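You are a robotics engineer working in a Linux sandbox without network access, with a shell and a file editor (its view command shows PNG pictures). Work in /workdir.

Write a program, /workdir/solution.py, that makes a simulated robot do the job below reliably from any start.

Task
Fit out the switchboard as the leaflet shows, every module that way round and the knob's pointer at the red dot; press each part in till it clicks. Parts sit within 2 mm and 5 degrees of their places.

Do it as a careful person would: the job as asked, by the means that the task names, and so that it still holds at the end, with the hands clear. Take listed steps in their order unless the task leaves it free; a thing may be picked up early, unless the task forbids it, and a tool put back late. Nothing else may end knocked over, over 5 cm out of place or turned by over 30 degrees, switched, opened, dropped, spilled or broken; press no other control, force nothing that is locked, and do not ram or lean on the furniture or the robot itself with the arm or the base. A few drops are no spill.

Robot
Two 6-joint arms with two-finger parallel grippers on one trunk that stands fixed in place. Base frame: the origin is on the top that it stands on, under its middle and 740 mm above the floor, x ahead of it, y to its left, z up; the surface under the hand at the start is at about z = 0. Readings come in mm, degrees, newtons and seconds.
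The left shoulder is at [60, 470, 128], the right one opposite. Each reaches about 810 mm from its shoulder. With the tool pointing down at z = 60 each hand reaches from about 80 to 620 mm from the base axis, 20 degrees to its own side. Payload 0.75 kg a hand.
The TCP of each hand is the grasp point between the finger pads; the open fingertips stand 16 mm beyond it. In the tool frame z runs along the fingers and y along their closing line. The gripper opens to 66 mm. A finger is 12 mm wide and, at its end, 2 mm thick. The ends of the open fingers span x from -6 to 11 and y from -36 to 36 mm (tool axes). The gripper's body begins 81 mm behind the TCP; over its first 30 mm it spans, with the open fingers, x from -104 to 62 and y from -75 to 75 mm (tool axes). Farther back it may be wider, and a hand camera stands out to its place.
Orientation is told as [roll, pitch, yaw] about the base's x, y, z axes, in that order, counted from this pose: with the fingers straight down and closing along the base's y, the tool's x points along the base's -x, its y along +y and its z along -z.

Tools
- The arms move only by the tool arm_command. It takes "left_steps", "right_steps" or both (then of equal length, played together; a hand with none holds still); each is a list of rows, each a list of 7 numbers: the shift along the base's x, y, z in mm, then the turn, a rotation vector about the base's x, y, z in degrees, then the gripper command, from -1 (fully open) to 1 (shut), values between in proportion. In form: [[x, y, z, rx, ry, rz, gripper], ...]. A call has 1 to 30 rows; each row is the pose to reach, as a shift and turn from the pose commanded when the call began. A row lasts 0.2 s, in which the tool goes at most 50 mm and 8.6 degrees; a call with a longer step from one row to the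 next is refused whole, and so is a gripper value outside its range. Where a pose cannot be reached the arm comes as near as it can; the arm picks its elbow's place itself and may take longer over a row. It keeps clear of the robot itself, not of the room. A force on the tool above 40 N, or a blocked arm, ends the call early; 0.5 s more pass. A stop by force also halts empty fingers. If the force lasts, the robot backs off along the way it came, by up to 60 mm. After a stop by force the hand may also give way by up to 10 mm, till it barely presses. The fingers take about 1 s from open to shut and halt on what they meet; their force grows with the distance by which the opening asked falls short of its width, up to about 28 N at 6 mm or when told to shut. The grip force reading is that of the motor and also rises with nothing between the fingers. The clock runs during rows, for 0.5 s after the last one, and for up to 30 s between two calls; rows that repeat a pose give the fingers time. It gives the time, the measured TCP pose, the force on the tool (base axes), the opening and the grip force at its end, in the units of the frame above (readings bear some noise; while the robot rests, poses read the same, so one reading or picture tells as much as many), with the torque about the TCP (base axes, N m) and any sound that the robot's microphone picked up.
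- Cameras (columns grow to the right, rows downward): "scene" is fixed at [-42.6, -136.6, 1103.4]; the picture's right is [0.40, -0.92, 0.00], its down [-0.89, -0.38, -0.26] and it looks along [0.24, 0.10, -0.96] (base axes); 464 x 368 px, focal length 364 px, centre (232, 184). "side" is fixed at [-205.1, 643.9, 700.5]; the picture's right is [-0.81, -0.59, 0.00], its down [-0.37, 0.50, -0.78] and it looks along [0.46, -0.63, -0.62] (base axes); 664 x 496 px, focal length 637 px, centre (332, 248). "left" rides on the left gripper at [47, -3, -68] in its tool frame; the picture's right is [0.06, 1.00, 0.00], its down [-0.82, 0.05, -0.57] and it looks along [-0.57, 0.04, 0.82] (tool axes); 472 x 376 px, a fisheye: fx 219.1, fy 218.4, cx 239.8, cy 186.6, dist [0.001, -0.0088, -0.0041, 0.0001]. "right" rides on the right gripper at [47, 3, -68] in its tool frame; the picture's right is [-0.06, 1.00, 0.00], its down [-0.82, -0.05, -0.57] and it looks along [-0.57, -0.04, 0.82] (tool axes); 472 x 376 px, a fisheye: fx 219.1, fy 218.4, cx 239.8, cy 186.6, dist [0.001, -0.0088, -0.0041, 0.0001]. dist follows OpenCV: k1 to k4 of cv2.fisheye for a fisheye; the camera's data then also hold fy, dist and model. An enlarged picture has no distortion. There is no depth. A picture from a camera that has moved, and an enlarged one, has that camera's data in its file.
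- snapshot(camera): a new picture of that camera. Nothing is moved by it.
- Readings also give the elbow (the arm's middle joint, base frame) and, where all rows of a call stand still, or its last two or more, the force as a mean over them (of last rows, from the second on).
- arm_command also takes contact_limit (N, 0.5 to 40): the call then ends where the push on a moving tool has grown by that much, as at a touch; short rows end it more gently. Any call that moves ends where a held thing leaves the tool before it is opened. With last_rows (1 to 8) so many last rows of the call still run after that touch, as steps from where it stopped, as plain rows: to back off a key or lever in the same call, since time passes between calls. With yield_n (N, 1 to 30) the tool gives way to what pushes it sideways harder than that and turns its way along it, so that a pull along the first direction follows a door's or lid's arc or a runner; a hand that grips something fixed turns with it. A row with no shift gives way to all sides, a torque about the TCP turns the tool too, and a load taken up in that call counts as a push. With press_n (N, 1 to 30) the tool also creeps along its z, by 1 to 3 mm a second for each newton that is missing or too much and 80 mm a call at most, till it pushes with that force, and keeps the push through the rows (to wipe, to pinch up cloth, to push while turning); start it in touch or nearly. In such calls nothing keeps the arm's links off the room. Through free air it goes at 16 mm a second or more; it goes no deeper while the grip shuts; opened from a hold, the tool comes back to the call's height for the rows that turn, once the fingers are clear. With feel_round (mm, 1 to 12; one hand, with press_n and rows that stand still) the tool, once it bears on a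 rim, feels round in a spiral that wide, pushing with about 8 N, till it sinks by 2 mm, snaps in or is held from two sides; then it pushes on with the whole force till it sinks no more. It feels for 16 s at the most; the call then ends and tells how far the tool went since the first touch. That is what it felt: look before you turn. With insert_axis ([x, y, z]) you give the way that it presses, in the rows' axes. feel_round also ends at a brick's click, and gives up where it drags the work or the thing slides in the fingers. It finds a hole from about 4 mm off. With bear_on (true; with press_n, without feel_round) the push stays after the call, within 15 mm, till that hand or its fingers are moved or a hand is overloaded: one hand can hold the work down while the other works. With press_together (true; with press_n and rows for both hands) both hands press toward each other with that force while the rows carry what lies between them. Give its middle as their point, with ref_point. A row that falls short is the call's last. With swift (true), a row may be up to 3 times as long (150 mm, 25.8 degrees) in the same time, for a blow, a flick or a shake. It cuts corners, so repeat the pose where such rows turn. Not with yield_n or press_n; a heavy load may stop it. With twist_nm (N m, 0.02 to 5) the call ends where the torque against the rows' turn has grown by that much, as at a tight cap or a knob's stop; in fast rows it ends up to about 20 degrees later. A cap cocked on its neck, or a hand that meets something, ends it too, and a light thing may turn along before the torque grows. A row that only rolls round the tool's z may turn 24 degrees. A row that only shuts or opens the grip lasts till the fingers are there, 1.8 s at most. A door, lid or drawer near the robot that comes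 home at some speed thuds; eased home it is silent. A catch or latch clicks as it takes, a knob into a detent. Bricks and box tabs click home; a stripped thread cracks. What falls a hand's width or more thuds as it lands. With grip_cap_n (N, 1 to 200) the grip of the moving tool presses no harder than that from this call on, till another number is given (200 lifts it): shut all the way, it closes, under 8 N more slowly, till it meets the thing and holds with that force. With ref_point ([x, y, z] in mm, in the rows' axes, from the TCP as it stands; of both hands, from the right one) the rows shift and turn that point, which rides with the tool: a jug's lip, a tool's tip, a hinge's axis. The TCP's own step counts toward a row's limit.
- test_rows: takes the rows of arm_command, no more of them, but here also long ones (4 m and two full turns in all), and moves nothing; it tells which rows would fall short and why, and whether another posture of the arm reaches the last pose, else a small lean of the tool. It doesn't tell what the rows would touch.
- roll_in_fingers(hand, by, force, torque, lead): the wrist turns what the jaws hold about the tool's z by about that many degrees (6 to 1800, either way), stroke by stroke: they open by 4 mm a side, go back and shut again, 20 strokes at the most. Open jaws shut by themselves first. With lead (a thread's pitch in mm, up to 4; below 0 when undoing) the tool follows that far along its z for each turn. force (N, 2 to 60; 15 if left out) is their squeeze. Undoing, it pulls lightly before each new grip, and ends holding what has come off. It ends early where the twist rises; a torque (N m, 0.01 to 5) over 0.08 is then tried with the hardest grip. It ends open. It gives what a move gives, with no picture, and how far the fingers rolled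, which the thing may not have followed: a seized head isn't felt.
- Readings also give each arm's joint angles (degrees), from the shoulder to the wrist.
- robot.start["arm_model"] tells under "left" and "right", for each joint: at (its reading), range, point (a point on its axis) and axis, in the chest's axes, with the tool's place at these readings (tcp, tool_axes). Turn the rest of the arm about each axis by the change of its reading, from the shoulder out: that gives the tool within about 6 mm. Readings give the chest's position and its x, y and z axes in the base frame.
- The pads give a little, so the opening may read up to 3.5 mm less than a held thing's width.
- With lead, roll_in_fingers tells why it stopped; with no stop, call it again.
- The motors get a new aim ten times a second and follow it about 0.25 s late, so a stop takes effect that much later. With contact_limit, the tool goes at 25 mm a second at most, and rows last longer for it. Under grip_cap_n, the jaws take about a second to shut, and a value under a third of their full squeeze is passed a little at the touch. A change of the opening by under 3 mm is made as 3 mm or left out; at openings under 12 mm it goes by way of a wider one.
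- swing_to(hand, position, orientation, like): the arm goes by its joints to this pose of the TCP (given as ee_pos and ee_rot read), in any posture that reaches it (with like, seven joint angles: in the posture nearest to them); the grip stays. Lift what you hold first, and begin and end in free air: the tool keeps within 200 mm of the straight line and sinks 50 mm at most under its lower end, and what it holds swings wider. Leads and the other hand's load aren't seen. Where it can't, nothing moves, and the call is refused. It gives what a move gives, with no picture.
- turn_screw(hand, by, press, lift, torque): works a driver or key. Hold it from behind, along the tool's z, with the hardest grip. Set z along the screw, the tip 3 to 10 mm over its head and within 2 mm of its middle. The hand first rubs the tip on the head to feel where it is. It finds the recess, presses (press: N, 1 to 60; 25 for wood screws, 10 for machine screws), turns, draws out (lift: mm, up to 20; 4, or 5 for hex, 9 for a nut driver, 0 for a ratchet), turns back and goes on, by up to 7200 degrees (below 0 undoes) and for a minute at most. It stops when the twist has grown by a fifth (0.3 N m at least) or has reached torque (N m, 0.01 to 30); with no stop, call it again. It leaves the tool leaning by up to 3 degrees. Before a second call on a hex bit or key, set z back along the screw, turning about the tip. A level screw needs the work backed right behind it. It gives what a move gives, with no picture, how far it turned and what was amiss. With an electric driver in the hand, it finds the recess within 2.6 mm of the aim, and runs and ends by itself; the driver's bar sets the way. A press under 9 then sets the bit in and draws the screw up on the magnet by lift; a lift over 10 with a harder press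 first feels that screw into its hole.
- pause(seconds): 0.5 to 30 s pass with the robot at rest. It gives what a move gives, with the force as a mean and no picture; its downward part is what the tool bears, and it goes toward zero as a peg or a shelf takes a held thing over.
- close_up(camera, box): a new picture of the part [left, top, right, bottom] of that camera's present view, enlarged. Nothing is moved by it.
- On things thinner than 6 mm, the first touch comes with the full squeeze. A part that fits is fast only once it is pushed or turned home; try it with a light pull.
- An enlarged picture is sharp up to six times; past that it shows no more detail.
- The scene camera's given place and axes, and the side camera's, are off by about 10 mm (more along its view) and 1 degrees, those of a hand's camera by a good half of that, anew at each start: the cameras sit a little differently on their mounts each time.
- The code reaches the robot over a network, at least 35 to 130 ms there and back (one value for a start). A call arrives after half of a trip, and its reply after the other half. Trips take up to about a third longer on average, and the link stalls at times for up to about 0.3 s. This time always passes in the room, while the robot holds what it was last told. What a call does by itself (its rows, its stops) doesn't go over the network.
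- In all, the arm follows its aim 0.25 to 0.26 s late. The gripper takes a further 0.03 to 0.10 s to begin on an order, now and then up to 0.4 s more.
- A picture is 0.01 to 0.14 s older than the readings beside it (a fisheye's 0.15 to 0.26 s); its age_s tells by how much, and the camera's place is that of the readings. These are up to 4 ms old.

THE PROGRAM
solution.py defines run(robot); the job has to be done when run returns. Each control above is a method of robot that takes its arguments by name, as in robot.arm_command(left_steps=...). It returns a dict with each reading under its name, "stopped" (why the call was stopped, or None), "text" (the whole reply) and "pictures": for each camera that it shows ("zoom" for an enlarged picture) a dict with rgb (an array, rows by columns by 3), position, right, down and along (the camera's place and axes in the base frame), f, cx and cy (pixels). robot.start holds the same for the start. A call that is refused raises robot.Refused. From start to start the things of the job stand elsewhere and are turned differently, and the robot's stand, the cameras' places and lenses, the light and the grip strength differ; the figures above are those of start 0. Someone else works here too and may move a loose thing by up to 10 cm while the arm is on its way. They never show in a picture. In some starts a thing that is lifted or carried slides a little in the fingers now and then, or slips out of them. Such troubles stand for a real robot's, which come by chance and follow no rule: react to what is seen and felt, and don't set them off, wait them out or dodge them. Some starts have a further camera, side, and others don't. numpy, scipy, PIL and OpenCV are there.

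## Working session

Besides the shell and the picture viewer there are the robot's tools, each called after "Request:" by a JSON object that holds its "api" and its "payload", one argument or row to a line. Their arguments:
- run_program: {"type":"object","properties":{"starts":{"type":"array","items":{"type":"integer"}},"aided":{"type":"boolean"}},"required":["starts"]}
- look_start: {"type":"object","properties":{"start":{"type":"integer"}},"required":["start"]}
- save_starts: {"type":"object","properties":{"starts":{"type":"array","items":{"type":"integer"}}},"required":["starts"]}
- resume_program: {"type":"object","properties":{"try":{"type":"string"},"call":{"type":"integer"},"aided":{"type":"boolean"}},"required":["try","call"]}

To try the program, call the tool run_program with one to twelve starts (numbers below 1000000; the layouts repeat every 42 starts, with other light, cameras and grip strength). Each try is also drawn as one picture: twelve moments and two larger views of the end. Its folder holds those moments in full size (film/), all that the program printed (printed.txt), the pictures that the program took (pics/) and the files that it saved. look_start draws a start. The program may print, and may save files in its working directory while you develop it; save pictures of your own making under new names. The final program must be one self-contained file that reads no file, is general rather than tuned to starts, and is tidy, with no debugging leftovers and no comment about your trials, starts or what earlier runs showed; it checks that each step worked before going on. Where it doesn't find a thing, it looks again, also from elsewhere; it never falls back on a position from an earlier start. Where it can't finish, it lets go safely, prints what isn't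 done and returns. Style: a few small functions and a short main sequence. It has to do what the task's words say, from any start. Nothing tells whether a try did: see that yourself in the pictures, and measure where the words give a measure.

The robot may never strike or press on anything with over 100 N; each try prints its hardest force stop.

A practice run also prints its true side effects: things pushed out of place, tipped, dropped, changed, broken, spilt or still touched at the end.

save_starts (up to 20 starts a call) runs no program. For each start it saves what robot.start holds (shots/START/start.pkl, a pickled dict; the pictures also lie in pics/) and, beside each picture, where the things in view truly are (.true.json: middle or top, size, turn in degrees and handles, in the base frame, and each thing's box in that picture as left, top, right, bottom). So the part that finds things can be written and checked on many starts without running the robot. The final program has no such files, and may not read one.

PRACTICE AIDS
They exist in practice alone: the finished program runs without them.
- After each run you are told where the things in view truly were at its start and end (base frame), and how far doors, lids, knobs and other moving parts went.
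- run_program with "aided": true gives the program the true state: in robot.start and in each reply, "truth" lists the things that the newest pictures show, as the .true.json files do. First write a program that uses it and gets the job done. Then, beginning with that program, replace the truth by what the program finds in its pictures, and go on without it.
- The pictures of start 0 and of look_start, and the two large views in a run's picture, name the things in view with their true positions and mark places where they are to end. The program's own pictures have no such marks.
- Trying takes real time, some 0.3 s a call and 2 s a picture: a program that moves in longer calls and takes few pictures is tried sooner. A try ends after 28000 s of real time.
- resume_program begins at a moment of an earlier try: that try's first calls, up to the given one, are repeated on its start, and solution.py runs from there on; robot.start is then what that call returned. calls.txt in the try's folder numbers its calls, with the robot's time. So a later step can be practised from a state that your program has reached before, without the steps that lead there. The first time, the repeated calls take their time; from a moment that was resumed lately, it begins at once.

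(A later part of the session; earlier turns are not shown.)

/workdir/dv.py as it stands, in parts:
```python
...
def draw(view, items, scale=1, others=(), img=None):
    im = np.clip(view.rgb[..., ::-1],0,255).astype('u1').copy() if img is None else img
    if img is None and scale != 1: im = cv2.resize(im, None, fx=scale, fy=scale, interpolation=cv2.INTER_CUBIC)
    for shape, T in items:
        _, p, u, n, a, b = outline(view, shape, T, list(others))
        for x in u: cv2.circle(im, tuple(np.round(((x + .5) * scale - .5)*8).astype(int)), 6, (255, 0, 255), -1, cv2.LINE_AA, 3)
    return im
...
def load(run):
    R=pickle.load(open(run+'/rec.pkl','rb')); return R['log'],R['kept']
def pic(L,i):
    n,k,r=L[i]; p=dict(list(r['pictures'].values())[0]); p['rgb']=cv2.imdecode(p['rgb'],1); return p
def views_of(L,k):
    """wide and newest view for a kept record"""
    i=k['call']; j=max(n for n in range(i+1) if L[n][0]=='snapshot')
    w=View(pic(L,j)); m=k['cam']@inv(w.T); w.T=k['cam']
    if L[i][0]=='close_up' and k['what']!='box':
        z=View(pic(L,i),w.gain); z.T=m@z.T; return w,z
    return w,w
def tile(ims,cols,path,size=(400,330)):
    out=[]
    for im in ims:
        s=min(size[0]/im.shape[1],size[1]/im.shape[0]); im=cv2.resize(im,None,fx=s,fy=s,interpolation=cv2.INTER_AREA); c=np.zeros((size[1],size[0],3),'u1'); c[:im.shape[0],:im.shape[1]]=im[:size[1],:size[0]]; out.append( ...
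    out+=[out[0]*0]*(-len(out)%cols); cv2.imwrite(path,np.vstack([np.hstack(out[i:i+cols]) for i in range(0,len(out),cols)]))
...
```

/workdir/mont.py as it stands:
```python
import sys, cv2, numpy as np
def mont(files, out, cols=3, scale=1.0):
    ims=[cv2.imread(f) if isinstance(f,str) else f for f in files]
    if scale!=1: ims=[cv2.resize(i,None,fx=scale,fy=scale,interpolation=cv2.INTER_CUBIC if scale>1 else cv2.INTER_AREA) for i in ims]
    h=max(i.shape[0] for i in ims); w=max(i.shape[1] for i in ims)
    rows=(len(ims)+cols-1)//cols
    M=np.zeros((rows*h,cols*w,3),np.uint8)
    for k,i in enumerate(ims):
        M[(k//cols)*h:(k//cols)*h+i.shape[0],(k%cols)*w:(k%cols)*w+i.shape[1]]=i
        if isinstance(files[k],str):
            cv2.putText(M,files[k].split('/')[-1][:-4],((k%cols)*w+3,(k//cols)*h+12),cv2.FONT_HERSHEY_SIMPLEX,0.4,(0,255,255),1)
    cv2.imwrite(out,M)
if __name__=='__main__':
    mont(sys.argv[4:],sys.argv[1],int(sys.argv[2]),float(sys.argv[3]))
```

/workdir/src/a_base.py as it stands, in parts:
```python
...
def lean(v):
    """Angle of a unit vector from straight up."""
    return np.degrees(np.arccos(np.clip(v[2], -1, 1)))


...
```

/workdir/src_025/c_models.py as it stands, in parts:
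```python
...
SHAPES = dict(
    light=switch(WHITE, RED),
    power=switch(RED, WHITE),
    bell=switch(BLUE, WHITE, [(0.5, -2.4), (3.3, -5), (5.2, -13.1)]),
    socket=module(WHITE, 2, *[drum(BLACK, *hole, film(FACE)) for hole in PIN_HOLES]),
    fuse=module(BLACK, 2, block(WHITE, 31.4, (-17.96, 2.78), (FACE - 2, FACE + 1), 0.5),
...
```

Request:
{"api": "run_program", "payload": {
  "starts": [79,80,81,82,83,89,96,61,60,84,85,86],
  "aided": true
}}

```text
start 79: the program ran to its end; ended at 1292 s after 940 calls; force stops 0; side effects: none; picture: runs/026_start79/film.png
truly, at the start (base frame, mm): switch box middle [287.0, -167.0, 20.0], turned -85.0 degrees; light switch module middle [269.0, -373.0, 15.0], turned -108.0 degrees; light switch module middle [204.0, 6.0, 10.0], turned -24.0 degrees; light switch module middle [126.0, 184.0, 10.0], turned -131.0 degrees; bell push module middle [341.0, -450.0, 10.0], turned -111.0 degrees; light switch module middle [39.0, -98.0, 10.0], turned -135.0 degrees; light switch module middle [160.0, -351.0, 10.0], turned -141.0 degrees; fan regulator module middle [310.0, 170.0, 20.0], turned 114.0 degrees; fuse module middle [67.0, -299.0, 15.0], turned 52.0 degrees; power switch module middle [260.0, 267.0, 10.0], turned -154.0 degrees; socket module middle [369.0, -350.0, 15.0], turned -92.0 degrees; power switch module middle [204.0, -425.0, 10.0], turned -17.0 degrees; socket module middle [214.0, 72.0, 15.0], turned -90.0 degrees; regulator knob middle [206.0, -511.0, 9.0], turned -60.0 degrees; cover frame middle [428.0, 131.0, 12.0], turned -95.0 degrees; cover frame middle [437.0, -440.0, 12.0], turned -90.0 degrees
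truly, at the end (base frame, mm): switch box middle [288.0, -167.0, 20.0], turned -86.0 degrees; light switch module middle [322.0, -198.0, 35.0], turned -86.0 degrees; light switch module middle [315.0, -108.0, 35.0], turned -86.0 degrees; light switch module middle [314.0, -86.0, 35.0], turned -86.0 degrees; bell push module middle [319.0, -153.0, 35.0], turned -86.0 degrees; light switch module middle [317.0, -131.0, 35.0], turned -85.0 degrees; light switch module middle [321.0, -175.0, 35.0], turned -86.0 degrees; fan regulator module middle [325.0, -232.0, 40.0], turned -86.0 degrees; fuse module middle [229.0, -104.0, 35.0], turned -86.0 degrees; power switch module middle [231.0, -137.0, 35.0], turned -85.0 degrees; socket module middle [239.0, -238.0, 35.0], turned -86.0 degrees; power switch module middle [237.0, -205.0, 35.0], turned -86.0 degrees; socket module middle [234.0, -171.0, 35.0], turned -86.0 degrees; regulator knob middle [325.0, -232.0, 58.0], turned -86.0 degrees; cover frame middle [320.0, -164.0, 44.0], turned -85.0 degrees; cover frame middle [234.0, -171.0, 44.0], turned -85.0 degrees
real 2056 cpu 218 fitted 15 misses 0

start 80: the program ran to its end; ended at 1178 s after 906 calls; force stops 0; side effects: none; picture: runs/026_start80/film.png
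truly, at the start (base frame, mm): switch box middle [331.0, -59.0, 20.0], turned 23.0 degrees; light switch module middle [208.0, -233.0, 15.0], turned -93.0 degrees; light switch module middle [329.0, 153.0, 15.0], turned -90.0 degrees; light switch module middle [184.0, 211.0, 10.0], turned -124.0 degrees; bell push module middle [395.0, -327.0, 15.0], turned -106.0 degrees; light switch module middle [129.0, 54.0, 10.0], turned 178.0 degrees; light switch module middle [329.0, -399.0, 10.0], turned -58.0 degrees; fan regulator module middle [317.0, 304.0, 20.0], turned 167.0 degrees; fuse module middle [184.0, -289.0, 15.0], turned -93.0 degrees; power switch module middle [285.0, 243.0, 10.0], turned -79.0 degrees; socket module middle [363.0, -250.0, 15.0], turned 37.0 degrees; power switch module middle [211.0, -417.0, 10.0], turned -97.0 degrees; socket module middle [259.0, 172.0, 15.0], turned 66.0 degrees; regulator knob middle [304.0, -520.0, 9.0], turned 180.0 degrees; cover frame middle [473.0, 256.0, 8.0], turned -84.0 degrees; cover frame middle [480.0, -356.0, 8.0], turned -94.0 degrees
truly, at the end (base frame, mm): switch box middle [330.0, -61.0, 20.0], turned 23.0 degrees; light switch module middle [266.0, -53.0, 35.0], turned 23.0 degrees; light switch module middle [328.0, -27.0, 35.0], turned 23.0 degrees; light switch module middle [349.0, -18.0, 35.0], turned 23.0 degrees; bell push module middle [307.0, -36.0, 35.0], turned 23.0 degrees; light switch module middle [286.0, -44.0, 35.0], turned 23.0 degrees; light switch module middle [245.0, -62.0, 35.0], turned 23.0 degrees; fan regulator module middle [380.0, -5.0, 40.0], turned 23.0 degrees; fuse module middle [289.0, -137.0, 35.0], turned 23.0 degrees; power switch module middle [383.0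, -97.0, 35.0], turned 23.0 degrees; socket module middle [351.0, -110.0, 35.0], turned 23.0 degrees; power switch module middle [320.0, -124.0, 35.0], turned 23.0 degrees; socket module middle [413.0, -84.0, 35.0], turned 23.0 degrees; regulator knob middle [380.0, -5.0, 58.0], turned 23.0 degrees; cover frame middle [318.0, -31.0, 44.0], turned -157.0 degrees; cover frame middle [351.0, -110.0, 44.0], turned -157.0 degrees
real 1867 cpu 113 fitted 15 misses 2

start 81: the program ran to its end; ended at 1325 s after 1065 calls; force stops 0; side effects: sb cover0 is still touched; picture: runs/026_start81/film.png
truly, at the start (base frame, mm): switch box middle [330.0, -46.0, 20.0], turned -89.0 degrees; light switch module middle [146.0, -96.0, 10.0], turned 119.0 degrees; light switch module middle [341.0, 121.0, 15.0], turned -114.0 degrees; light switch module middle [129.0, 246.0, 10.0], turned 152.0 degrees; bell push module middle [323.0, -404.0, 10.0], turned -166.0 degrees; light switch module middle [165.0, 70.0, 10.0], turned 131.0 degrees; light switch module middle [207.0, -207.0, 10.0], turned -4.0 degrees; fan regulator module middle [352.0, 198.0, 20.0], turned -83.0 degrees; fuse module middle [139.0, -258.0, 15.0], turned 3.0 degrees; power switch module middle [254.0, 275.0, 15.0], turned -84.0 degrees; socket module middle [328.0, -242.0, 15.0], turned 3.0 degrees; power switch module middle [258.0, -292.0, 10.0], turned -145.0 degrees; socket module middle [261.0, 145.0, 15.0], turned -112.0 degrees; regulator knob middle [248.0, -356.0, 9.0], turned -79.0 degrees; cover frame middle [481.0, 253.0, 8.0], turned -95.0 degrees; cover frame middle [435.0, -334.0, 12.0], turned -93.0 degrees
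truly, at the end (base frame, mm): switch box middle [330.0, -46.0, 20.0], turned -89.0 degrees; light switch module middle [362.0, -57.0, 35.0], turned -89.0 degrees; light switch module middle [362.0, 10.0, 35.0], turned -89.0 degrees; light switch module middle [361.0, 33.0, 35.0], turned -89.0 degrees; bell push module middle [362.0, -35.0, 35.0], turned -89.0 degrees; light switch module middle [362.0, -12.0, 35.0], turned -89.0 degrees; light switch module middle [363.0, -80.0, 35.0], turned -89.0 degrees; fan regulator module middle [363.0, -113.0, 40.0], turned -89.0 degrees; fuse module middle [276.0, 21.0, 35.0], turned -89.0 degrees; power switch module middle [276.0, -13.0, 35.0], turned -89.0 degrees; socket module middle [277.0, -114.0, 35.0], turned -89.0 degrees; power switch module middle [277.0, -80.0, 35.0], turned -89.0 degrees; socket module middle [276.0, -47.0, 35.0], turned -89.0 degrees; regulator knob middle [363.0, -113.0, 58.0], turned -88.0 degrees; cover frame middle [350.0, 563.0, 245.0], turned 20.0 degrees; cover frame middle [435.0, -334.0, 12.0], turned -93.0 degrees
Not done: frame, frame
real 2208 cpu 263 fitted 13 misses 52

start 82: the program ran to its end; ended at 1222 s after 941 calls; force stops 0; side effects: none; picture: runs/026_start82/film.png
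truly, at the start (base frame, mm): switch box middle [355.0, 83.0, 20.0], turned -78.0 degrees; light switch module middle [227.0, -134.0, 10.0], turned 145.0 degrees; light switch module middle [335.0, 327.0, 10.0], turned 45.0 degrees; light switch module middle [154.0, 355.0, 10.0], turned 168.0 degrees; bell push module middle [318.0, -256.0, 10.0], turned -42.0 degrees; light switch module middle [105.0, 74.0, 10.0], turned -51.0 degrees; light switch module middle [123.0, -192.0, 10.0], turned -25.0 degrees; fan regulator module middle [314.0, 434.0, 20.0], turned 88.0 degrees; fuse module middle [93.0, -111.0, 15.0], turned 147.0 degrees; power switch module middle [318.0, 251.0, 15.0], turned -98.0 degrees; socket module middle [361.0, -131.0, 15.0], turned -23.0 degrees; power switch module middle [179.0, -317.0, 10.0], turned 150.0 degrees; socket module middle [161.0, 245.0, 15.0], turned 82.0 degrees; regulator knob middle [236.0, -270.0, 9.0], turned 84.0 degrees; cover frame middle [482.0, 369.0, 8.0], turned -76.0 degrees; cover frame middle [441.0, -235.0, 12.0], turned -89.0 degrees
truly, at the end (base frame, mm): switch box middle [356.0, 83.0, 20.0], turned -78.0 degrees; light switch module middle [389.0, 79.0, 35.0], turned -78.0 degrees; light switch module middle [370.0, 167.0, 35.0], turned -78.0 degrees; light switch module middle [375.0, 145.0, 35.0], turned -77.0 degrees; bell push module middle [384.0, 101.0, 35.0], turned -78.0 degrees; light switch module middle [380.0, 123.0, 35.0], turned -77.0 degrees; light switch module middle [394.0, 57.0, 35.0], turned -78.0 degrees; fan regulator module middle [401.0, 24.0, 40.0], turned -78.0 degrees; fuse module middle [288.0, 137.0, 35.0], turned -78.0 degrees; power switch module middle [295.0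, 104.0, 35.0], turned -78.0 degrees; socket module middle [317.0, 5.0, 35.0], turned -78.0 degrees; power switch module middle [310.0, 38.0, 35.0], turned -78.0 degrees; socket module middle [303.0, 71.0, 35.0], turned -78.0 degrees; regulator knob middle [401.0, 24.0, 58.0], turned -77.0 degrees; cover frame middle [387.0, 90.0, 44.0], turned -77.0 degrees; cover frame middle [303.0, 71.0, 44.0], turned -77.0 degrees
real 1947 cpu 126 fitted 15 misses 1

start 83: the program ran to its end; ended at 1393 s after 1062 calls; force stops 0; side effects: none; picture: runs/026_start83/film.png
truly, at the start (base frame, mm): switch box middle [331.0, -50.0, 20.0], turned -90.0 degrees; light switch module middle [162.0, -76.0, 10.0], turned 151.0 degrees; light switch module middle [331.0, 104.0, 10.0], turned -94.0 degrees; light switch module middle [120.0, 270.0, 10.0], turned 34.0 degrees; bell push module middle [354.0, -306.0, 10.0], turned 116.0 degrees; light switch module middle [138.0, 91.0, 10.0], turned -2.0 degrees; light switch module middle [251.0, -313.0, 10.0], turned 108.0 degrees; fan regulator module middle [346.0, 276.0, 20.0], turned -49.0 degrees; fuse module middle [90.0, -200.0, 15.0], turned -1.0 degrees; power switch module middle [229.0, 147.0, 10.0], turned -154.0 degrees; socket module middle [347.0, -228.0, 15.0], turned 64.0 degrees; power switch module middle [275.0, -385.0, 10.0], turned -33.0 degrees; socket module middle [313.0, 171.0, 15.0], turned -120.0 degrees; regulator knob middle [470.0, -458.0, 9.0], turned 24.0 degrees; cover frame middle [478.0, 218.0, 9.0], turned -99.0 degrees; cover frame middle [501.0, -319.0, 8.0], turned -77.0 degrees
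truly, at the end (base frame, mm): switch box middle [331.0, -50.0, 20.0], turned -90.0 degrees; light switch module middle [363.0, -61.0, 35.0], turned -90.0 degrees; light switch module middle [363.0, 6.0, 35.0], turned -90.0 degrees; light switch module middle [363.0, 29.0, 35.0], turned -90.0 degrees; bell push module middle [363.0, -39.0, 35.0], turned -90.0 degrees; light switch module middle [363.0, -16.0, 35.0], turned -90.0 degrees; light switch module middle [363.0, -84.0, 36.0], turned -90.0 degrees; fan regulator module middle [363.0, -118.0, 40.0], turned -90.0 degrees; fuse module middle [277.0, 17.0, 35.0], turned -90.0 degrees; power switch module middle [277.0, -16.0, 35.0], turned -90.0 degrees; socket module middle [277.0, -118.0, 35.0], turned -90.0 degrees; power switch module middle [277.0, -84.0, 35.0], turned -91.0 degrees; socket module middle [277.0, -50.0, 35.0], turned -90.0 degrees; regulator knob middle [363.0, -118.0, 58.0], turned -90.0 degrees; cover frame middle [277.0, -50.0, 44.0], turned -90.0 degrees; cover frame middle [363.0, -50.0, 44.0], turned -90.0 degrees
real 2164 cpu 186 fitted 15 misses 2

start 89: the program ran to its end; ended at 1172 s after 894 calls; force stops 0; side effects: none; picture: runs/026_start89/film.png
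truly, at the start (base frame, mm): switch box middle [355.0, 29.0, 20.0], turned 5.0 degrees; light switch module middle [240.0, -126.0, 10.0], turned -10.0 degrees; light switch module middle [383.0, 202.0, 10.0], turned -121.0 degrees; light switch module middle [100.0, 184.0, 10.0], turned 81.0 degrees; bell push module middle [327.0, -280.0, 10.0], turned 75.0 degrees; light switch module middle [195.0, 159.0, 10.0], turned 7.0 degrees; light switch module middle [220.0, -257.0, 15.0], turned -87.0 degrees; fan regulator module middle [274.0, 393.0, 20.0], turned -44.0 degrees; fuse module middle [153.0, -99.0, 15.0], turned -21.0 degrees; power switch module middle [256.0, 297.0, 10.0], turned -83.0 degrees; socket module middle [320.0, -157.0, 15.0], turned -18.0 degrees; power switch module middle [63.0, -199.0, 10.0], turned 55.0 degrees; socket module middle [277.0, 230.0, 15.0], turned -118.0 degrees; regulator knob middle [320.0, -350.0, 9.0], turned -144.0 degrees; cover frame middle [479.0, 317.0, 10.0], turned -87.0 degrees; cover frame middle [446.0, -231.0, 12.0], turned -86.0 degrees
truly, at the end (base frame, mm): switch box middle [355.0, 29.0, 20.0], turned 5.0 degrees; light switch module middle [297.0, 56.0, 35.0], turned 5.0 degrees; light switch module middle [386.0, 64.0, 35.0], turned 5.0 degrees; light switch module middle [364.0, 62.0, 35.0], turned 5.0 degrees; bell push module middle [341.0, 60.0, 35.0], turned 5.0 degrees; light switch module middle [319.0, 58.0, 35.0], turned 5.0 degrees; light switch module middle [274.0, 55.0, 35.0], turned 5.0 degrees; fan regulator module middle [420.0, 67.0, 40.0], turned 5.0 degrees; fuse module middle [293.0, -30.0, 35.0], turned 5.0 degrees; power switch module middle [393.0, -22.0, 35.0], turned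 5.0 degrees; socket module middle [360.0, -25.0, 35.0], turned 5.0 degrees; power switch module middle [326.0, -27.0, 35.0], turned 5.0 degrees; socket module middle [427.0, -19.0, 35.0], turned 5.0 degrees; regulator knob middle [420.0, 67.0, 58.0], turned 5.0 degrees; cover frame middle [353.0, 61.0, 44.0], turned -175.0 degrees; cover frame middle [360.0, -25.0, 44.0], turned 5.0 degrees
real 1857 cpu 102 fitted 15 misses 1

start 96: the program ran to its end; ended at 1003 s after 816 calls; force stops 0; side effects: none; picture: runs/026_start96/film.png
truly, at the start (base frame, mm): switch box middle [346.0, -63.0, 20.0], turned 155.0 degrees; light switch module middle [245.0, -260.0, 10.0], turned 162.0 degrees; light switch module middle [245.0, 126.0, 15.0], turned -80.0 degrees; light switch module middle [280.0, 295.0, 10.0], turned -99.0 degrees; bell push module middle [316.0, -330.0, 15.0], turned -108.0 degrees; light switch module middle [96.0, -26.0, 10.0], turned -166.0 degrees; light switch module middle [82.0, -265.0, 10.0], turned 116.0 degrees; fan regulator module middle [357.0, 213.0, 20.0], turned -87.0 degrees; fuse module middle [91.0, -164.0, 15.0], turned 139.0 degrees; power switch module middle [262.0, 179.0, 15.0], turned -121.0 degrees; socket module middle [337.0, -261.0, 15.0], turned 32.0 degrees; power switch module middle [179.0, -302.0, 15.0], turned -84.0 degrees; socket module middle [157.0, 153.0, 15.0], turned -109.0 degrees; regulator knob middle [308.0, -447.0, 9.0], turned -87.0 degrees; cover frame middle [436.0, 251.0, 12.0], turned -96.0 degrees; cover frame middle [473.0, -361.0, 9.0], turned -98.0 degrees
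truly, at the end (base frame, mm): switch box middle [346.0, -63.0, 20.0], turned 155.0 degrees; light switch module middle [404.0, -126.0, 35.0], turned 155.0 degrees; light switch module middle [363.0, -106.0, 35.0], turned 155.0 degrees; light switch module middle [322.0, -88.0, 35.0], turned 155.0 degrees; bell push module middle [343.0, -97.0, 35.0], turned 155.0 degrees; light switch module middle [384.0, -116.0, 35.0], turned 155.0 degrees; light switch module middle [302.0, -78.0, 35.0], turned 155.0 degrees; fan regulator module middle [271.0, -64.0, 40.0], turned 155.0 degrees; fuse module middle [430.0, -43.0, 35.0], turned 155.0 degrees; power switch module middle [338.0, 0.0, 35.0], turned 155.0 degrees; socket module middle [369.0, -14.0, 35.0], turned 155.0 degrees; power switch module middle [400.0, -28.0, 35.0], turned 155.0 degrees; socket module middle [308.0, 14.0, 35.0], turned 155.0 degrees; regulator knob middle [271.0, -64.0, 58.0], turned 155.0 degrees; cover frame middle [369.0, -14.0, 44.0], turned -25.0 degrees; cover frame middle [333.0, -92.0, 44.0], turned -25.0 degrees
real 1659 cpu 100 fitted 15 misses 1

start 61: the program ran to its end; ended at 1106 s after 903 calls; force stops 0; side effects: none; picture: runs/026_start61/film.png
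truly, at the start (base frame, mm): switch box middle [266.0, 31.0, 20.0], turned -96.0 degrees; light switch module middle [266.0, -157.0, 15.0], turned -100.0 degrees; light switch module middle [433.0, 175.0, 10.0], turned -104.0 degrees; light switch module middle [-3.0, 159.0, 10.0], turned -124.0 degrees; bell push module middle [298.0, -286.0, 10.0], turned -168.0 degrees; light switch module middle [147.0, 194.0, 10.0], turned -99.0 degrees; light switch module middle [269.0, -214.0, 10.0], turned -174.0 degrees; fan regulator module middle [364.0, 398.0, 20.0], turned 13.0 degrees; fuse module middle [136.0, -198.0, 15.0], turned 25.0 degrees; power switch module middle [173.0, 264.0, 10.0], turned 91.0 degrees; socket module middle [345.0, -170.0, 15.0], turned 150.0 degrees; power switch module middle [135.0, -279.0, 10.0], turned 125.0 degrees; socket module middle [287.0, 280.0, 15.0], turned -106.0 degrees; regulator knob middle [364.0, -243.0, 9.0], turned -61.0 degrees; cover frame middle [453.0, 328.0, 12.0], turned -84.0 degrees; cover frame middle [432.0, -262.0, 12.0], turned -92.0 degrees
truly, at the end (base frame, mm): switch box middle [266.0, 31.0, 20.0], turned -96.0 degrees; light switch module middle [297.0, 16.0, 35.0], turned -96.0 degrees; light switch module middle [304.0, 83.0, 35.0], turned -96.0 degrees; light switch module middle [302.0, 61.0, 35.0], turned -96.0 degrees; bell push module middle [299.0, 39.0, 35.0], turned -97.0 degrees; light switch module middle [307.0, 106.0, 35.0], turned -96.0 degrees; light switch module middle [294.0, -6.0, 35.0], turned -97.0 degrees; fan regulator module middle [291.0, -40.0, 40.0], turned -96.0 degrees; fuse module middle [220.0, 104.0, 35.0], turned -96.0 degrees; power switch module middle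 [216.0, 71.0, 35.0], turned -96.0 degrees; socket module middle [205.0, -30.0, 35.0], turned -96.0 degrees; power switch module middle [209.0, 3.0, 35.0], turned -96.0 degrees; socket module middle [213.0, 37.0, 35.0], turned -96.0 degrees; regulator knob middle [291.0, -40.0, 58.0], turned -96.0 degrees; cover frame middle [213.0, 37.0, 44.0], turned -96.0 degrees; cover frame middle [298.0, 28.0, 44.0], turned -96.0 degrees
real 1841 cpu 131 fitted 15 misses 0

start 60: the program ran to its end; ended at 1241 s after 987 calls; force stops 0; side effects: none; picture: runs/026_start60/film.png
truly, at the start (base frame, mm): switch box middle [305.0, -51.0, 20.0], turned -90.0 degrees; light switch module middle [211.0, -238.0, 10.0], turned -47.0 degrees; light switch module middle [453.0, 30.0, 10.0], turned 4.0 degrees; light switch module middle [209.0, 339.0, 10.0], turned -146.0 degrees; bell push module middle [351.0, -362.0, 10.0], turned 137.0 degrees; light switch module middle [183.0, 155.0, 10.0], turned 76.0 degrees; light switch module middle [271.0, -360.0, 10.0], turned -63.0 degrees; fan regulator module middle [352.0, 215.0, 20.0], turned 104.0 degrees; fuse module middle [48.0, -156.0, 15.0], turned -136.0 degrees; power switch module middle [280.0, 273.0, 10.0], turned 85.0 degrees; socket module middle [338.0, -235.0, 15.0], turned 127.0 degrees; power switch module middle [179.0, -412.0, 10.0], turned -84.0 degrees; socket module middle [113.0, 44.0, 15.0], turned 103.0 degrees; regulator knob middle [286.0, -436.0, 9.0], turned -35.0 degrees; cover frame middle [439.0, 221.0, 12.0], turned -90.0 degrees; cover frame middle [440.0, -340.0, 12.0], turned -90.0 degrees
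truly, at the end (base frame, mm): switch box middle [305.0, -51.0, 20.0], turned -90.0 degrees; light switch module middle [337.0, -62.0, 35.0], turned -90.0 degrees; light switch module middle [337.0, -17.0, 35.0], turned -90.0 degrees; light switch module middle [336.0, 28.0, 35.0], turned -90.0 degrees; bell push module middle [337.0, -39.0, 35.0], turned -90.0 degrees; light switch module middle [336.0, 6.0, 35.0], turned -90.0 degrees; light switch module middle [337.0, -84.0, 35.0], turned -90.0 degrees; fan regulator module middle [337.0, -118.0, 40.0], turned -90.0 degrees; fuse module middle [250.0, 16.0, 35.0], turned -90.0 degrees; power switch module middle [250.0, -17.0, 35.0], turned -90.0 degrees; socket module middle [251.0, -119.0, 35.0], turned -90.0 degrees; power switch module middle [251.0, -85.0, 35.0], turned -90.0 degrees; socket module middle [251.0, -51.0, 35.0], turned -90.0 degrees; regulator knob middle [337.0, -118.0, 58.0], turned -90.0 degrees; cover frame middle [251.0, -51.0, 44.0], turned -90.0 degrees; cover frame middle [337.0, -51.0, 44.0], turned -90.0 degrees
real 2008 cpu 151 fitted 15 misses 1

start 84: the program ran to its end; ended at 1147 s after 907 calls; force stops 0; side effects: none; picture: runs/026_start84/film.png
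truly, at the start (base frame, mm): switch box middle [201.0, -34.0, 20.0], turned -85.0 degrees; light switch module middle [118.0, -209.0, 15.0], turned -59.0 degrees; light switch module middle [351.0, 18.0, 15.0], turned -84.0 degrees; light switch module middle [134.0, 293.0, 10.0], turned 96.0 degrees; bell push module middle [242.0, -316.0, 10.0], turned -103.0 degrees; light switch module middle [-60.0, 76.0, 10.0], turned -67.0 degrees; light switch module middle [158.0, -288.0, 10.0], turned 132.0 degrees; fan regulator module middle [253.0, 279.0, 20.0], turned 45.0 degrees; fuse module middle [-49.0, -135.0, 15.0], turned -58.0 degrees; power switch module middle [239.0, 169.0, 10.0], turned 12.0 degrees; socket module middle [235.0, -227.0, 15.0], turned -85.0 degrees; power switch module middle [168.0, -383.0, 15.0], turned -72.0 degrees; socket module middle [165.0, 138.0, 15.0], turned -94.0 degrees; regulator knob middle [60.0, -323.0, 9.0], turned -46.0 degrees; cover frame middle [380.0, 260.0, 9.0], turned -81.0 degrees; cover frame middle [367.0, -331.0, 12.0], turned -104.0 degrees
truly, at the end (base frame, mm): switch box middle [201.0, -35.0, 20.0], turned -85.0 degrees; light switch module middle [230.0, 1.0, 35.0], turned -85.0 degrees; light switch module middle [228.0, 24.0, 35.0], turned -85.0 degrees; light switch module middle [226.0, 46.0, 35.0], turned -85.0 degrees; bell push module middle [232.0, -21.0, 35.0], turned -85.0 degrees; light switch module middle [235.0, -66.0, 35.0], turned -85.0 degrees; light switch module middle [234.0, -44.0, 35.0], turned -85.0 degrees; fan regulator module middle [238.0, -100.0, 40.0], turned -85.0 degrees; fuse module middle [141.0, 27.0, 35.0], turned -85.0 degrees; power switch module middle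 [144.0, -6.0, 35.0], turned -85.0 degrees; socket module middle [153.0, -107.0, 35.0], turned -85.0 degrees; power switch module middle [150.0, -73.0, 35.0], turned -85.0 degrees; socket module middle [147.0, -40.0, 35.0], turned -85.0 degrees; regulator knob middle [238.0, -100.0, 58.0], turned -84.0 degrees; cover frame middle [233.0, -33.0, 44.0], turned -85.0 degrees; cover frame middle [147.0, -40.0, 44.0], turned -85.0 degrees
real 1864 cpu 153 fitted 15 misses 3

start 85: the program ran to its end; ended at 1289 s after 990 calls; force stops 0; side effects: none; picture: runs/026_start85/film.png
truly, at the start (base frame, mm): switch box middle [291.0, -135.0, 20.0], turned -83.0 degrees; light switch module middle [172.0, -379.0, 10.0], turned -128.0 degrees; light switch module middle [476.0, -47.0, 10.0], turned -105.0 degrees; light switch module middle [77.0, 114.0, 10.0], turned 59.0 degrees; bell push module middle [306.0, -456.0, 10.0], turned -147.0 degrees; light switch module middle [86.0, -78.0, 10.0], turned 82.0 degrees; light switch module middle [254.0, -369.0, 10.0], turned 152.0 degrees; fan regulator module middle [337.0, 171.0, 20.0], turned -93.0 degrees; fuse module middle [51.0, -278.0, 15.0], turned 39.0 degrees; power switch module middle [310.0, 46.0, 10.0], turned 19.0 degrees; socket module middle [349.0, -334.0, 15.0], turned -90.0 degrees; power switch module middle [192.0, -496.0, 10.0], turned 156.0 degrees; socket module middle [208.0, 60.0, 15.0], turned 78.0 degrees; regulator knob middle [343.0, -519.0, 9.0], turned -16.0 degrees; cover frame middle [442.0, 141.0, 12.0], turned -87.0 degrees; cover frame middle [515.0, -448.0, 8.0], turned -118.0 degrees
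truly, at the end (base frame, mm): switch box middle [291.0, -135.0, 20.0], turned -83.0 degrees; light switch module middle [327.0, -165.0, 35.0], turned -83.0 degrees; light switch module middle [316.0, -75.0, 35.0], turned -83.0 degrees; light switch module middle [313.0, -53.0, 35.0], turned -83.0 degrees; bell push module middle [322.0, -120.0, 35.0], turned -83.0 degrees; light switch module middle [319.0, -98.0, 35.0], turned -83.0 degrees; light switch module middle [324.0, -142.0, 35.0], turned -82.0 degrees; fan regulator module middle [331.0, -198.0, 40.0], turned -83.0 degrees; fuse module middle [229.0, -75.0, 35.0], turned -83.0 degrees; power switch module middle [234.0, -108.0, 35.0], turned -83.0 degrees; socket module middle [246.0, -209.0, 35.0], turned -83.0 degrees; power switch module middle [242.0, -175.0, 35.0], turned -83.0 degrees; socket module middle [238.0, -142.0, 35.0], turned -83.0 degrees; regulator knob middle [331.0, -198.0, 58.0], turned -83.0 degrees; cover frame middle [323.0, -131.0, 44.0], turned -83.0 degrees; cover frame middle [238.0, -142.0, 44.0], turned -83.0 degrees
real 2088 cpu 199 fitted 15 misses 0

start 86: the program ran to its end; ended at 1234 s after 965 calls; force stops 0; side effects: none; picture: runs/026_start86/film.png
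truly, at the start (base frame, mm): switch box middle [335.0, 14.0, 20.0], turned -91.0 degrees; light switch module middle [282.0, -194.0, 10.0], turned -77.0 degrees; light switch module middle [398.0, 191.0, 10.0], turned 95.0 degrees; light switch module middle [198.0, 383.0, 10.0], turned -131.0 degrees; bell push module middle [346.0, -284.0, 10.0], turned -86.0 degrees; light switch module middle [236.0, 202.0, 10.0], turned -137.0 degrees; light switch module middle [233.0, -280.0, 10.0], turned 66.0 degrees; fan regulator module middle [290.0, 304.0, 20.0], turned 174.0 degrees; fuse module middle [170.0, -10.0, 15.0], turned -110.0 degrees; power switch module middle [359.0, 415.0, 10.0], turned -128.0 degrees; socket module middle [362.0, -156.0, 15.0], turned 178.0 degrees; power switch module middle [100.0, -87.0, 10.0], turned -50.0 degrees; socket module middle [320.0, 237.0, 15.0], turned 12.0 degrees; regulator knob middle [173.0, -390.0, 9.0], turned 28.0 degrees; cover frame middle [442.0, 347.0, 12.0], turned -95.0 degrees; cover frame middle [440.0, -240.0, 12.0], turned -90.0 degrees
truly, at the end (base frame, mm): switch box middle [335.0, 14.0, 20.0], turned -91.0 degrees; light switch module middle [367.0, 2.0, 35.0], turned -91.0 degrees; light switch module middle [367.0, 47.0, 36.0], turned -91.0 degrees; light switch module middle [368.0, 92.0, 35.0], turned -90.0 degrees; bell push module middle [367.0, 24.0, 35.0], turned -91.0 degrees; light switch module middle [368.0, 69.0, 35.0], turned -91.0 degrees; light switch module middle [367.0, -21.0, 35.0], turned -91.0 degrees; fan regulator module middle [366.0, -54.0, 40.0], turned -91.0 degrees; fuse module middle [282.0, 82.0, 35.0], turned -91.0 degrees; power switch module middle [281.0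, 48.0, 35.0], turned -91.0 degrees; socket module middle [280.0, -53.0, 35.0], turned -91.0 degrees; power switch module middle [280.0, -19.0, 35.0], turned -91.0 degrees; socket module middle [281.0, 15.0, 35.0], turned -91.0 degrees; regulator knob middle [366.0, -54.0, 58.0], turned -91.0 degrees; cover frame middle [281.0, 15.0, 44.0], turned -91.0 degrees; cover frame middle [367.0, 13.0, 44.0], turned -91.0 degrees
real 1987 cpu 146 fitted 15 misses 0
```

```bash
cd /workdir; for d in runs/026_*; do cp solution.py $d/; done; grep -n -A32 "FITTED knob" runs/026_start81/notes.txt | cut -c1-170; grep MISS runs/026_start81/notes.txt | cut -c6- | sort | uniq -c; grep MISS runs/026_*/notes.txt | grep -v start81 | cut -c1-120
```

```text
508: 852 FITTED knob 1 1053.50
509- 852   route frame left cost 1.40 4.90 lean 0.00 [150.  21.   0.]
510- 857   inspect frame 0.88 [-0.59  1.43 -1.07 -0.36  0.33 -0.32]
511- 857   route frame left cost 0.50 4.90 lean 0.00 [150.  21.   0.]
512- 861   down [ 0.87 -0.13  1.32  0.19  0.2  -0.11]
513- 862   gap 58.00 58.80
514- 863    STOP left [488.94 287.93  63.47] stopped in row 5 (left hand): the held thing left the tool; the commanded pose is now the measured one 0.00
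515- 863 MISS it has slipped out 
516- 870 box [322.92 -44.16  39.8 ] -89.17 0.96
517- 872   frame 1923 [482.74 254.94   5.01] 0.99
518- 873   on box frame [516. -42.  46.] 3 0.00
519- 873   route frame left cost 1.50 4.90 lean 0.00 [150.  21.   0.]
520- 876   inspect frame 0.91 [ 1.93  1.17 -1.61 -0.23 -0.38 -0.11]
521- 876   route frame left cost 0.50 4.90 lean 0.00 [150.  21.   0.]
522- 880   down [ 0.16  0.49  1.48 -0.06 -0.13 -0.19]
523- 881   gap 58.00 58.80
524- 884    STOP left [289.33  64.05  97.33] stopped in row 9 (left hand): the held thing left the tool; the commanded pose is now the measured one 0.00
525- 884 MISS stopped on the way 
526- 891 box [322.92 -44.16  39.8 ] -89.18 0.94
527- 893   frame 1032 [348.08 111.31   6.02] 0.86
528- 894   on box frame [344. 119.  43.] 9 0.12
529- 894   route frame left cost 1.70 2.30 lean 14.00 direct
530- 897   inspect frame 0.49 [ 3.27 -1.21  5.77  5.11 -1.78  4.32]
531- 897 MISS it is not where it was 
532- 902 box [322.92 -44.16  39.79] -89.18 0.94
533- 904   frame 1036 [348.08 111.31   6.02] 0.86
534- 905   on box frame [344. 118.  43.] 10 0.12
535- 905   route frame left cost 1.70 2.90 lean 14.00 direct
536- 908   inspect frame 0.72 [-1.32 -0.26  0.87 -1.8  -1.92 -1.18]
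537- 908   route frame left cost 0.90 2.90 lean 14.00 direct
538- 912   down [ 0.27 -0.52 -0.57  0.36  0.04 -0.06]
539- 913   gap 53.90 58.80
540- 914 MISS it is not gripped well 
      1 MISS it has slid in the fingers 
      1 MISS it has slipped out 
      2 MISS it is another part 
      1 MISS it is not gripped well 
      1 MISS it is not where it was 
     45 MISS no room to stand it 
      1 MISS stopped on the way 
runs/026_start60/notes.txt:  72 MISS it is not where it was 
runs/026_start80/notes.txt: 180 MISS it is not where it was 
runs/026_start80/notes.txt: 734 MISS it has slipped out 
runs/026_start82/notes.txt:  72 MISS it is not where it was 
runs/026_start83/notes.txt: 797 MISS it is not where it was 
runs/026_start83/notes.txt: 887 MISS not found 
runs/026_start84/notes.txt: 319 MISS it is not where it was 
runs/026_start84/notes.txt: 332 MISS it is not where it was 
runs/026_start84/notes.txt: 682 MISS it has slid in the fingers 
runs/026_start89/notes.txt:  71 MISS it is not where it was 
runs/026_start96/notes.txt: 258 MISS it is not where it was 
```

```bash
cd /workdir; sed -n 541,575p runs/026_start81/notes.txt | cut -c1-170; ls runs/026_start81/pics | tail -70 | head -30 | grep png | tr '\n' ' '
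```

```text
 919 box [322.94 -44.16  39.75] -89.17 0.94
 921   on box frame [344. 118.  45.] 10 0.18
 921   route frame left cost 1.10 4.40 lean 0.00 [150.  21.   0.]
 924   inspect frame 0.66 [-3.34  1.55  0.97 -0.17 -0.53 -2.93]
 924   route frame left cost 0.30 4.40 lean 0.00 [150.  21.   0.]
 928   down [ 0.6   0.23  0.04 -0.04 -0.12  0.05]
 929   gap 56.30 58.80
 933   poor hold 0.57
 933   hold 0.91 [  2.11   2.1  -20.98  -1.21 -13.13  -2.96]
 933 MISS it has slid in the fingers 
 939 box [322.94 -44.15  39.69] -89.16 0.96
 941   on box frame [517. -42.  47.] 3 0.00
 941 MISS no room to stand it 
 944 box [322.95 -44.15  39.66] -89.16 0.96
 946   frame 2172 [ 439.55 -331.73    6.03] 0.93
 947   on box frame [516. -42.  46.] 4 0.00
 947 MISS no room to stand it 
 950 box [322.94 -44.16  39.7 ] -89.16 0.96
 952   on box frame [516. -42.  46.] 3 0.00
 952 MISS no room to stand it 
 955 box [322.94 -44.16  39.71] -89.16 0.96
 957   on box frame [517. -42.  46.] 3 0.00
 957 MISS no room to stand it 
 960 box [322.93 -44.16  39.73] -89.16 0.96
 962   on box frame [516. -42.  47.] 3 0.00
 962 MISS no room to stand it 
 965 box [322.93 -44.16  39.72] -89.16 0.96
 967   on box frame [516. -42.  46.] 3 0.00
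 967 MISS no room to stand it 
 970 box [322.94 -44.15  39.69] -89.16 0.96
 972   on box frame [516. -43.  46.] 4 0.00
 972 MISS no room to stand it 
 975 box [322.94 -44.15  39.69] -89.16 0.96
 977   frame 2176 [ 439.55 -331.73    6.04] 0.93
 978   on box frame [516. -42.  46.] 3 0.00
890_right.png 891_zoom.png 893_right.png 894_zoom.png 907_right.png 908_zoom.png 913_left.png 926_scene.png 927_zoom.png 928_scene.png 929_zoom.png 930_zoom.png 933_left.png 947_scene.png 948_zoom.png 
```

View /workdir/runs/026_start81/film.png

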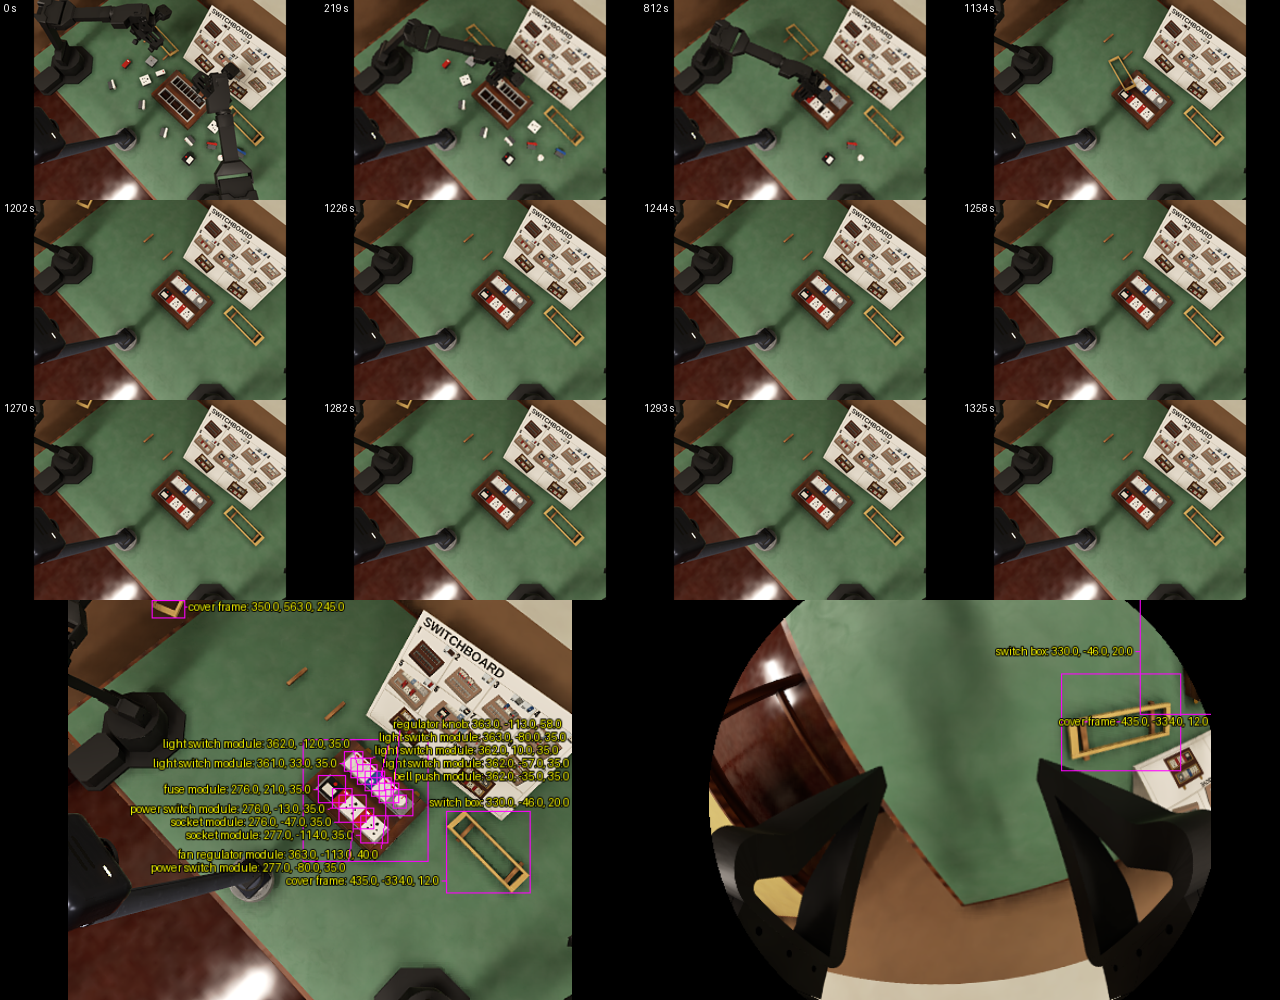

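```bash
cd /workdir; cat > a37.py <<'E'
from dv import *
L,K=load('runs/026_start81')
ims=[]
for k in K:
    if 890<k['call']<935 and k['what'] in('inspect','hold'):
        w,z=views_of(L,k); ims.append(draw(w,[(SHAPES['frame'],k['T'])],1))
        j=max(n for n in range(k['call']+1) if L[n][0]=='snapshot')
        print(k['call'],k['what'],k['T'][:3,3],round(lean(k['T'][:3,2])),round(k['share'],2),[(t['centre'],t['yaw'],t['tilt']) for t in L[j][2].get('truth',[]) if 'cover' in t['name'] and t['centre'][1]>0])
ims.append(pic(L,893)['rgb'][...,::-1]); ims.append(pic(L,894)['rgb'][...,::-1])
tile(ims,3,'v/a.png',(472,376))
E
python3 a37.py
```

```text
897 inspect [351.35 110.11  11.8 ] 5 0.49 [([342.0, 114.0, 33.0], -110.0, 16)]
908 inspect [346.76 111.05   6.89] 5 0.72 [([342.0, 114.0, 33.0], -110.0, 16)]
924 inspect [343.42 112.59   7.86] 6 0.66 [([343.0, 114.0, 33.0], -110.0, 16)]
933 hold [152.94  21.53  71.57] 14 0.91 [([151.0, 21.0, 75.0], -117.0, 13)]
```

View /workdir/v/a.png

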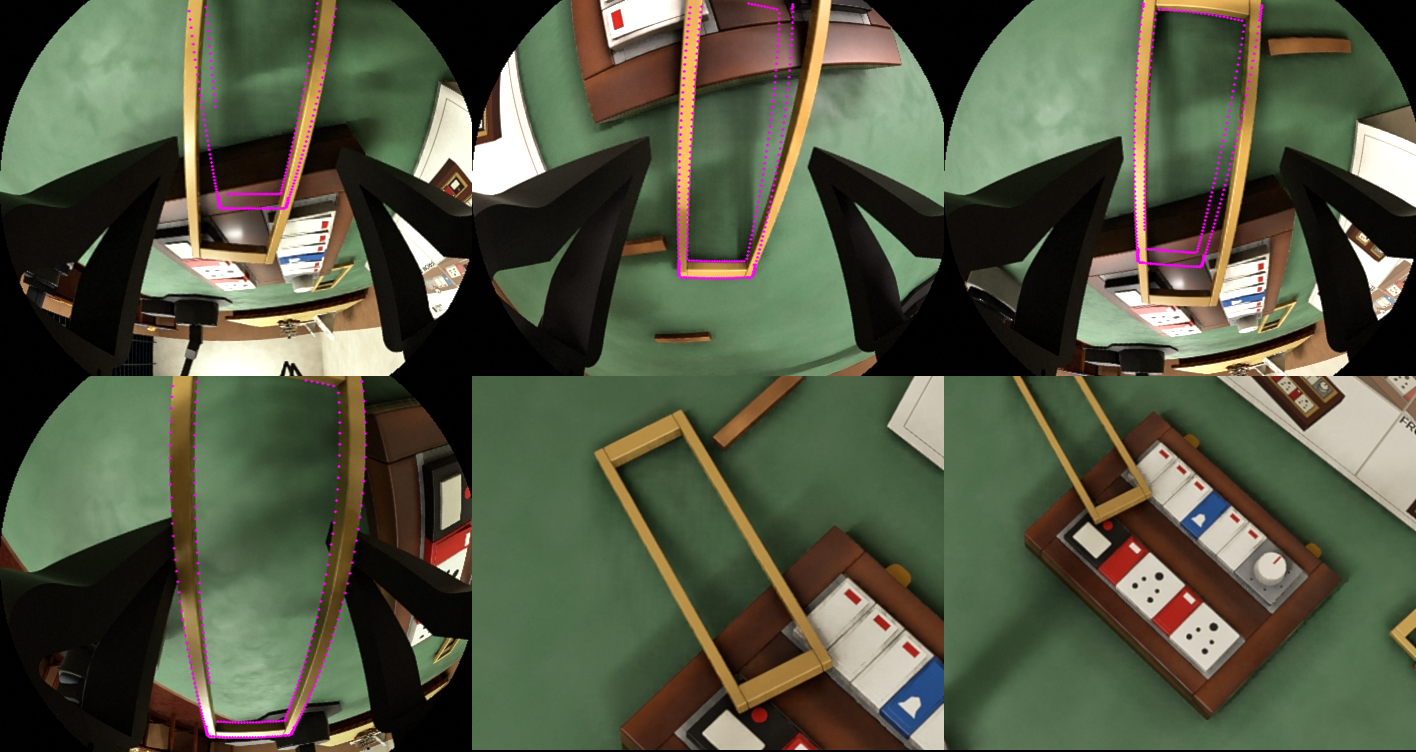

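```bash
cd /workdir; cat replay.py; echo -----; cat resume.py; echo -----; cat exp9.py
```

```text
"""replay.py run : run the recorded program against its recorded replies; pickle the job's state at each MISS"""
import sys, pickle, cv2, numpy as np, os, copy
run=sys.argv[1]; L=pickle.load(open(f'runs/{run}/rec.pkl','rb'))['log']
src=open(f'runs/{run}/solution.py' if os.path.exists(f'runs/{run}/solution.py') else 'solution.py').read().split('# ---- dev only')[0]
N={}; exec(src,N); states=[]; J=[None]
class End(Exception): pass
class R:
    start=L[0][2]; i=0
    class Refused(Exception): pass
    def __getattr__(s,name):
        def call(**kw):
            R.i+=1
            if R.i>=len(L) or R.i>int(sys.argv[2]): raise End()
            n,k,r=L[R.i]
            if n!=name: print('diverged at',R.i,n,name); raise End()
            r=dict(r); r['pictures']={c:{**p,'rgb':cv2.imdecode(p['rgb'],1)} for c,p in r['pictures'].items()}; return r
        return call
def snap(why):
    j=J[0]; states.append(dict(call=R.i,why=why,box=j.box,leaflet=j.leaflet,bare=j.bare.copy(),parts=[(p.kind,p.T) for p in j.parts],todo=list(j.todo),mend=j.scene.mend,
      arms=[dict(q=a.q,T=a.T,offsets=a.offsets,mount=a.mount,hold=a.hold,part=a.part and a.part.kind,gap=a.gap) for a in j.arms]))
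def note(*a):
    if a[0] in('MISS','FITTED'): snap(' '.join(map(str,a)))
N['note']=note; N['keep']=lambda **k:None
init=N['Job'].__init__
def init2(s,r): init(s,r); J[0]=s
N['Job'].__init__=init2
try: N['run'](R())
except End: pass
pickle.dump(states,open(f'runs/{run}/states.pkl','wb')); print(run,[(s['call'],s['why'][:14]) for s in states if 'MISS' in s['why']])
-----

# ---- dev only: restore a replayed state
def restore(robot, run, call):
    import pickle
    S=[s for s in pickle.load(open(f'/workdir/runs/{run}/states.pkl','rb')) if s['call']==call][-1]
    first=pickle.load(open(f'/workdir/runs/{run}/rec.pkl','rb'))['log'][0][2]
    now=robot.arm_command(left_steps=[[0,0,0,0,0,0,-1]],right_steps=[[0,0,0,0,0,0,-1]])
    robot.start=first; job=Job(robot)
    job.box,job.leaflet,job.bare,job.todo=S['box'],S['leaflet'],S['bare'],S['todo']; job.scene.mend=S['mend']
    job.parts=[Part(k,T) for k,T in S['parts']]
    if 'FITTED' in S['why']: job.todo.pop(0); job.parts.pop()
    for k,p in [(k,p) for k,ps in STEPS for p in ps]:
        if not any(np.allclose(p,q) for _,q in job.todo): job.board=Shape(*job.board.pieces,*[x.moved(p) for x in SHAPES[k].pieces])
    for a,s in zip(job.arms,S['arms']):
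        a.offsets,a.mount=s['offsets'],s['mount']; a.read(now); a.aimed=a.aim(a.readings,0)
    return job
-----

def run(robot):
    import pickle
    job=restore(robot,'023_start74',764)
    S=[s for s in pickle.load(open('/workdir/runs/023_start74/states.pkl','rb')) if s['call']==764][-1]
    arm=job.arms[1]; arm.hold=S['arms'][1]['hold']; arm.width=25; place=dict(STEPS)['knob'][0]
    job.board=Shape(*job.board.pieces[:-2])
    knob=Part('knob',job.box@place); job.parts.append(knob)
    arm.line(raised(arm.T,-25))
    print(misplaced(job,arm,knob,place))
    set_pointer(job,arm,knob,place)
def note(*a): print(*[np.round(x,2) if isinstance(x,(float,np.ndarray)) else x for x in a])
def keep(**k): pass
```

```bash
cd /workdir; grep -h "inspect frame" runs/02[236]_*/notes.txt | awk '{print $4}' | sort -n | tr '\n' ' ' | cut -c1-330; echo; grep -h "   frame " runs/02[236]_*/notes.txt | awk '{print $NF}' | sort -n | head -20 | tr '\n' ' '; echo; timeout 550 python3 replay.py 026_start81 945
```

```text
0.49 0.66 0.72 0.76 0.77 0.78 0.78 0.78 0.79 0.80 0.80 0.82 0.82 0.82 0.83 0.83 0.83 0.84 0.84 0.85 0.85 0.85 0.85 0.85 0.85 0.85 0.86 0.86 0.87 0.87 0.87 0.87 0.88 0.88 0.88 0.88 0.88 0.88 0.89 0.89 0.89 0.89 0.89 0.89 0.89 0.89 0.89 0.89 0.90 0.90 0.90 0.90 0.90 0.90 0.90 0.90 0.91 0.91 0.91 0.91 0.91 0.92 0.92 0.92 0.92 0.92 

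0.08 0.09 0.09 0.12 0.13 0.13 0.13 0.13 0.14 0.72 0.86 0.86 0.89 0.89 0.90 0.90 0.91 0.92 0.93 0.93 Traceback (most recent call last):
  File "<string>", line 1527, in persist
  File "<string>", line 1474, in advance
  File "<string>", line 1241, in take
  File "<string>", line 1219, in approach
  File "<string>", line 1193, in inspect
Miss: it is another part

During handling of the above exception, another exception occurred:

Traceback (most recent call last):
  File "/workdir/replay.py", line 27, in <module>
    try: N['run'](R())
         ~~~~~~~~^^^^^
  File "<string>", line 1539, in run
  File "<string>", line 1530, in persist
NameError: name 'sys' is not defined. Did you forget to import 'sys'?
```

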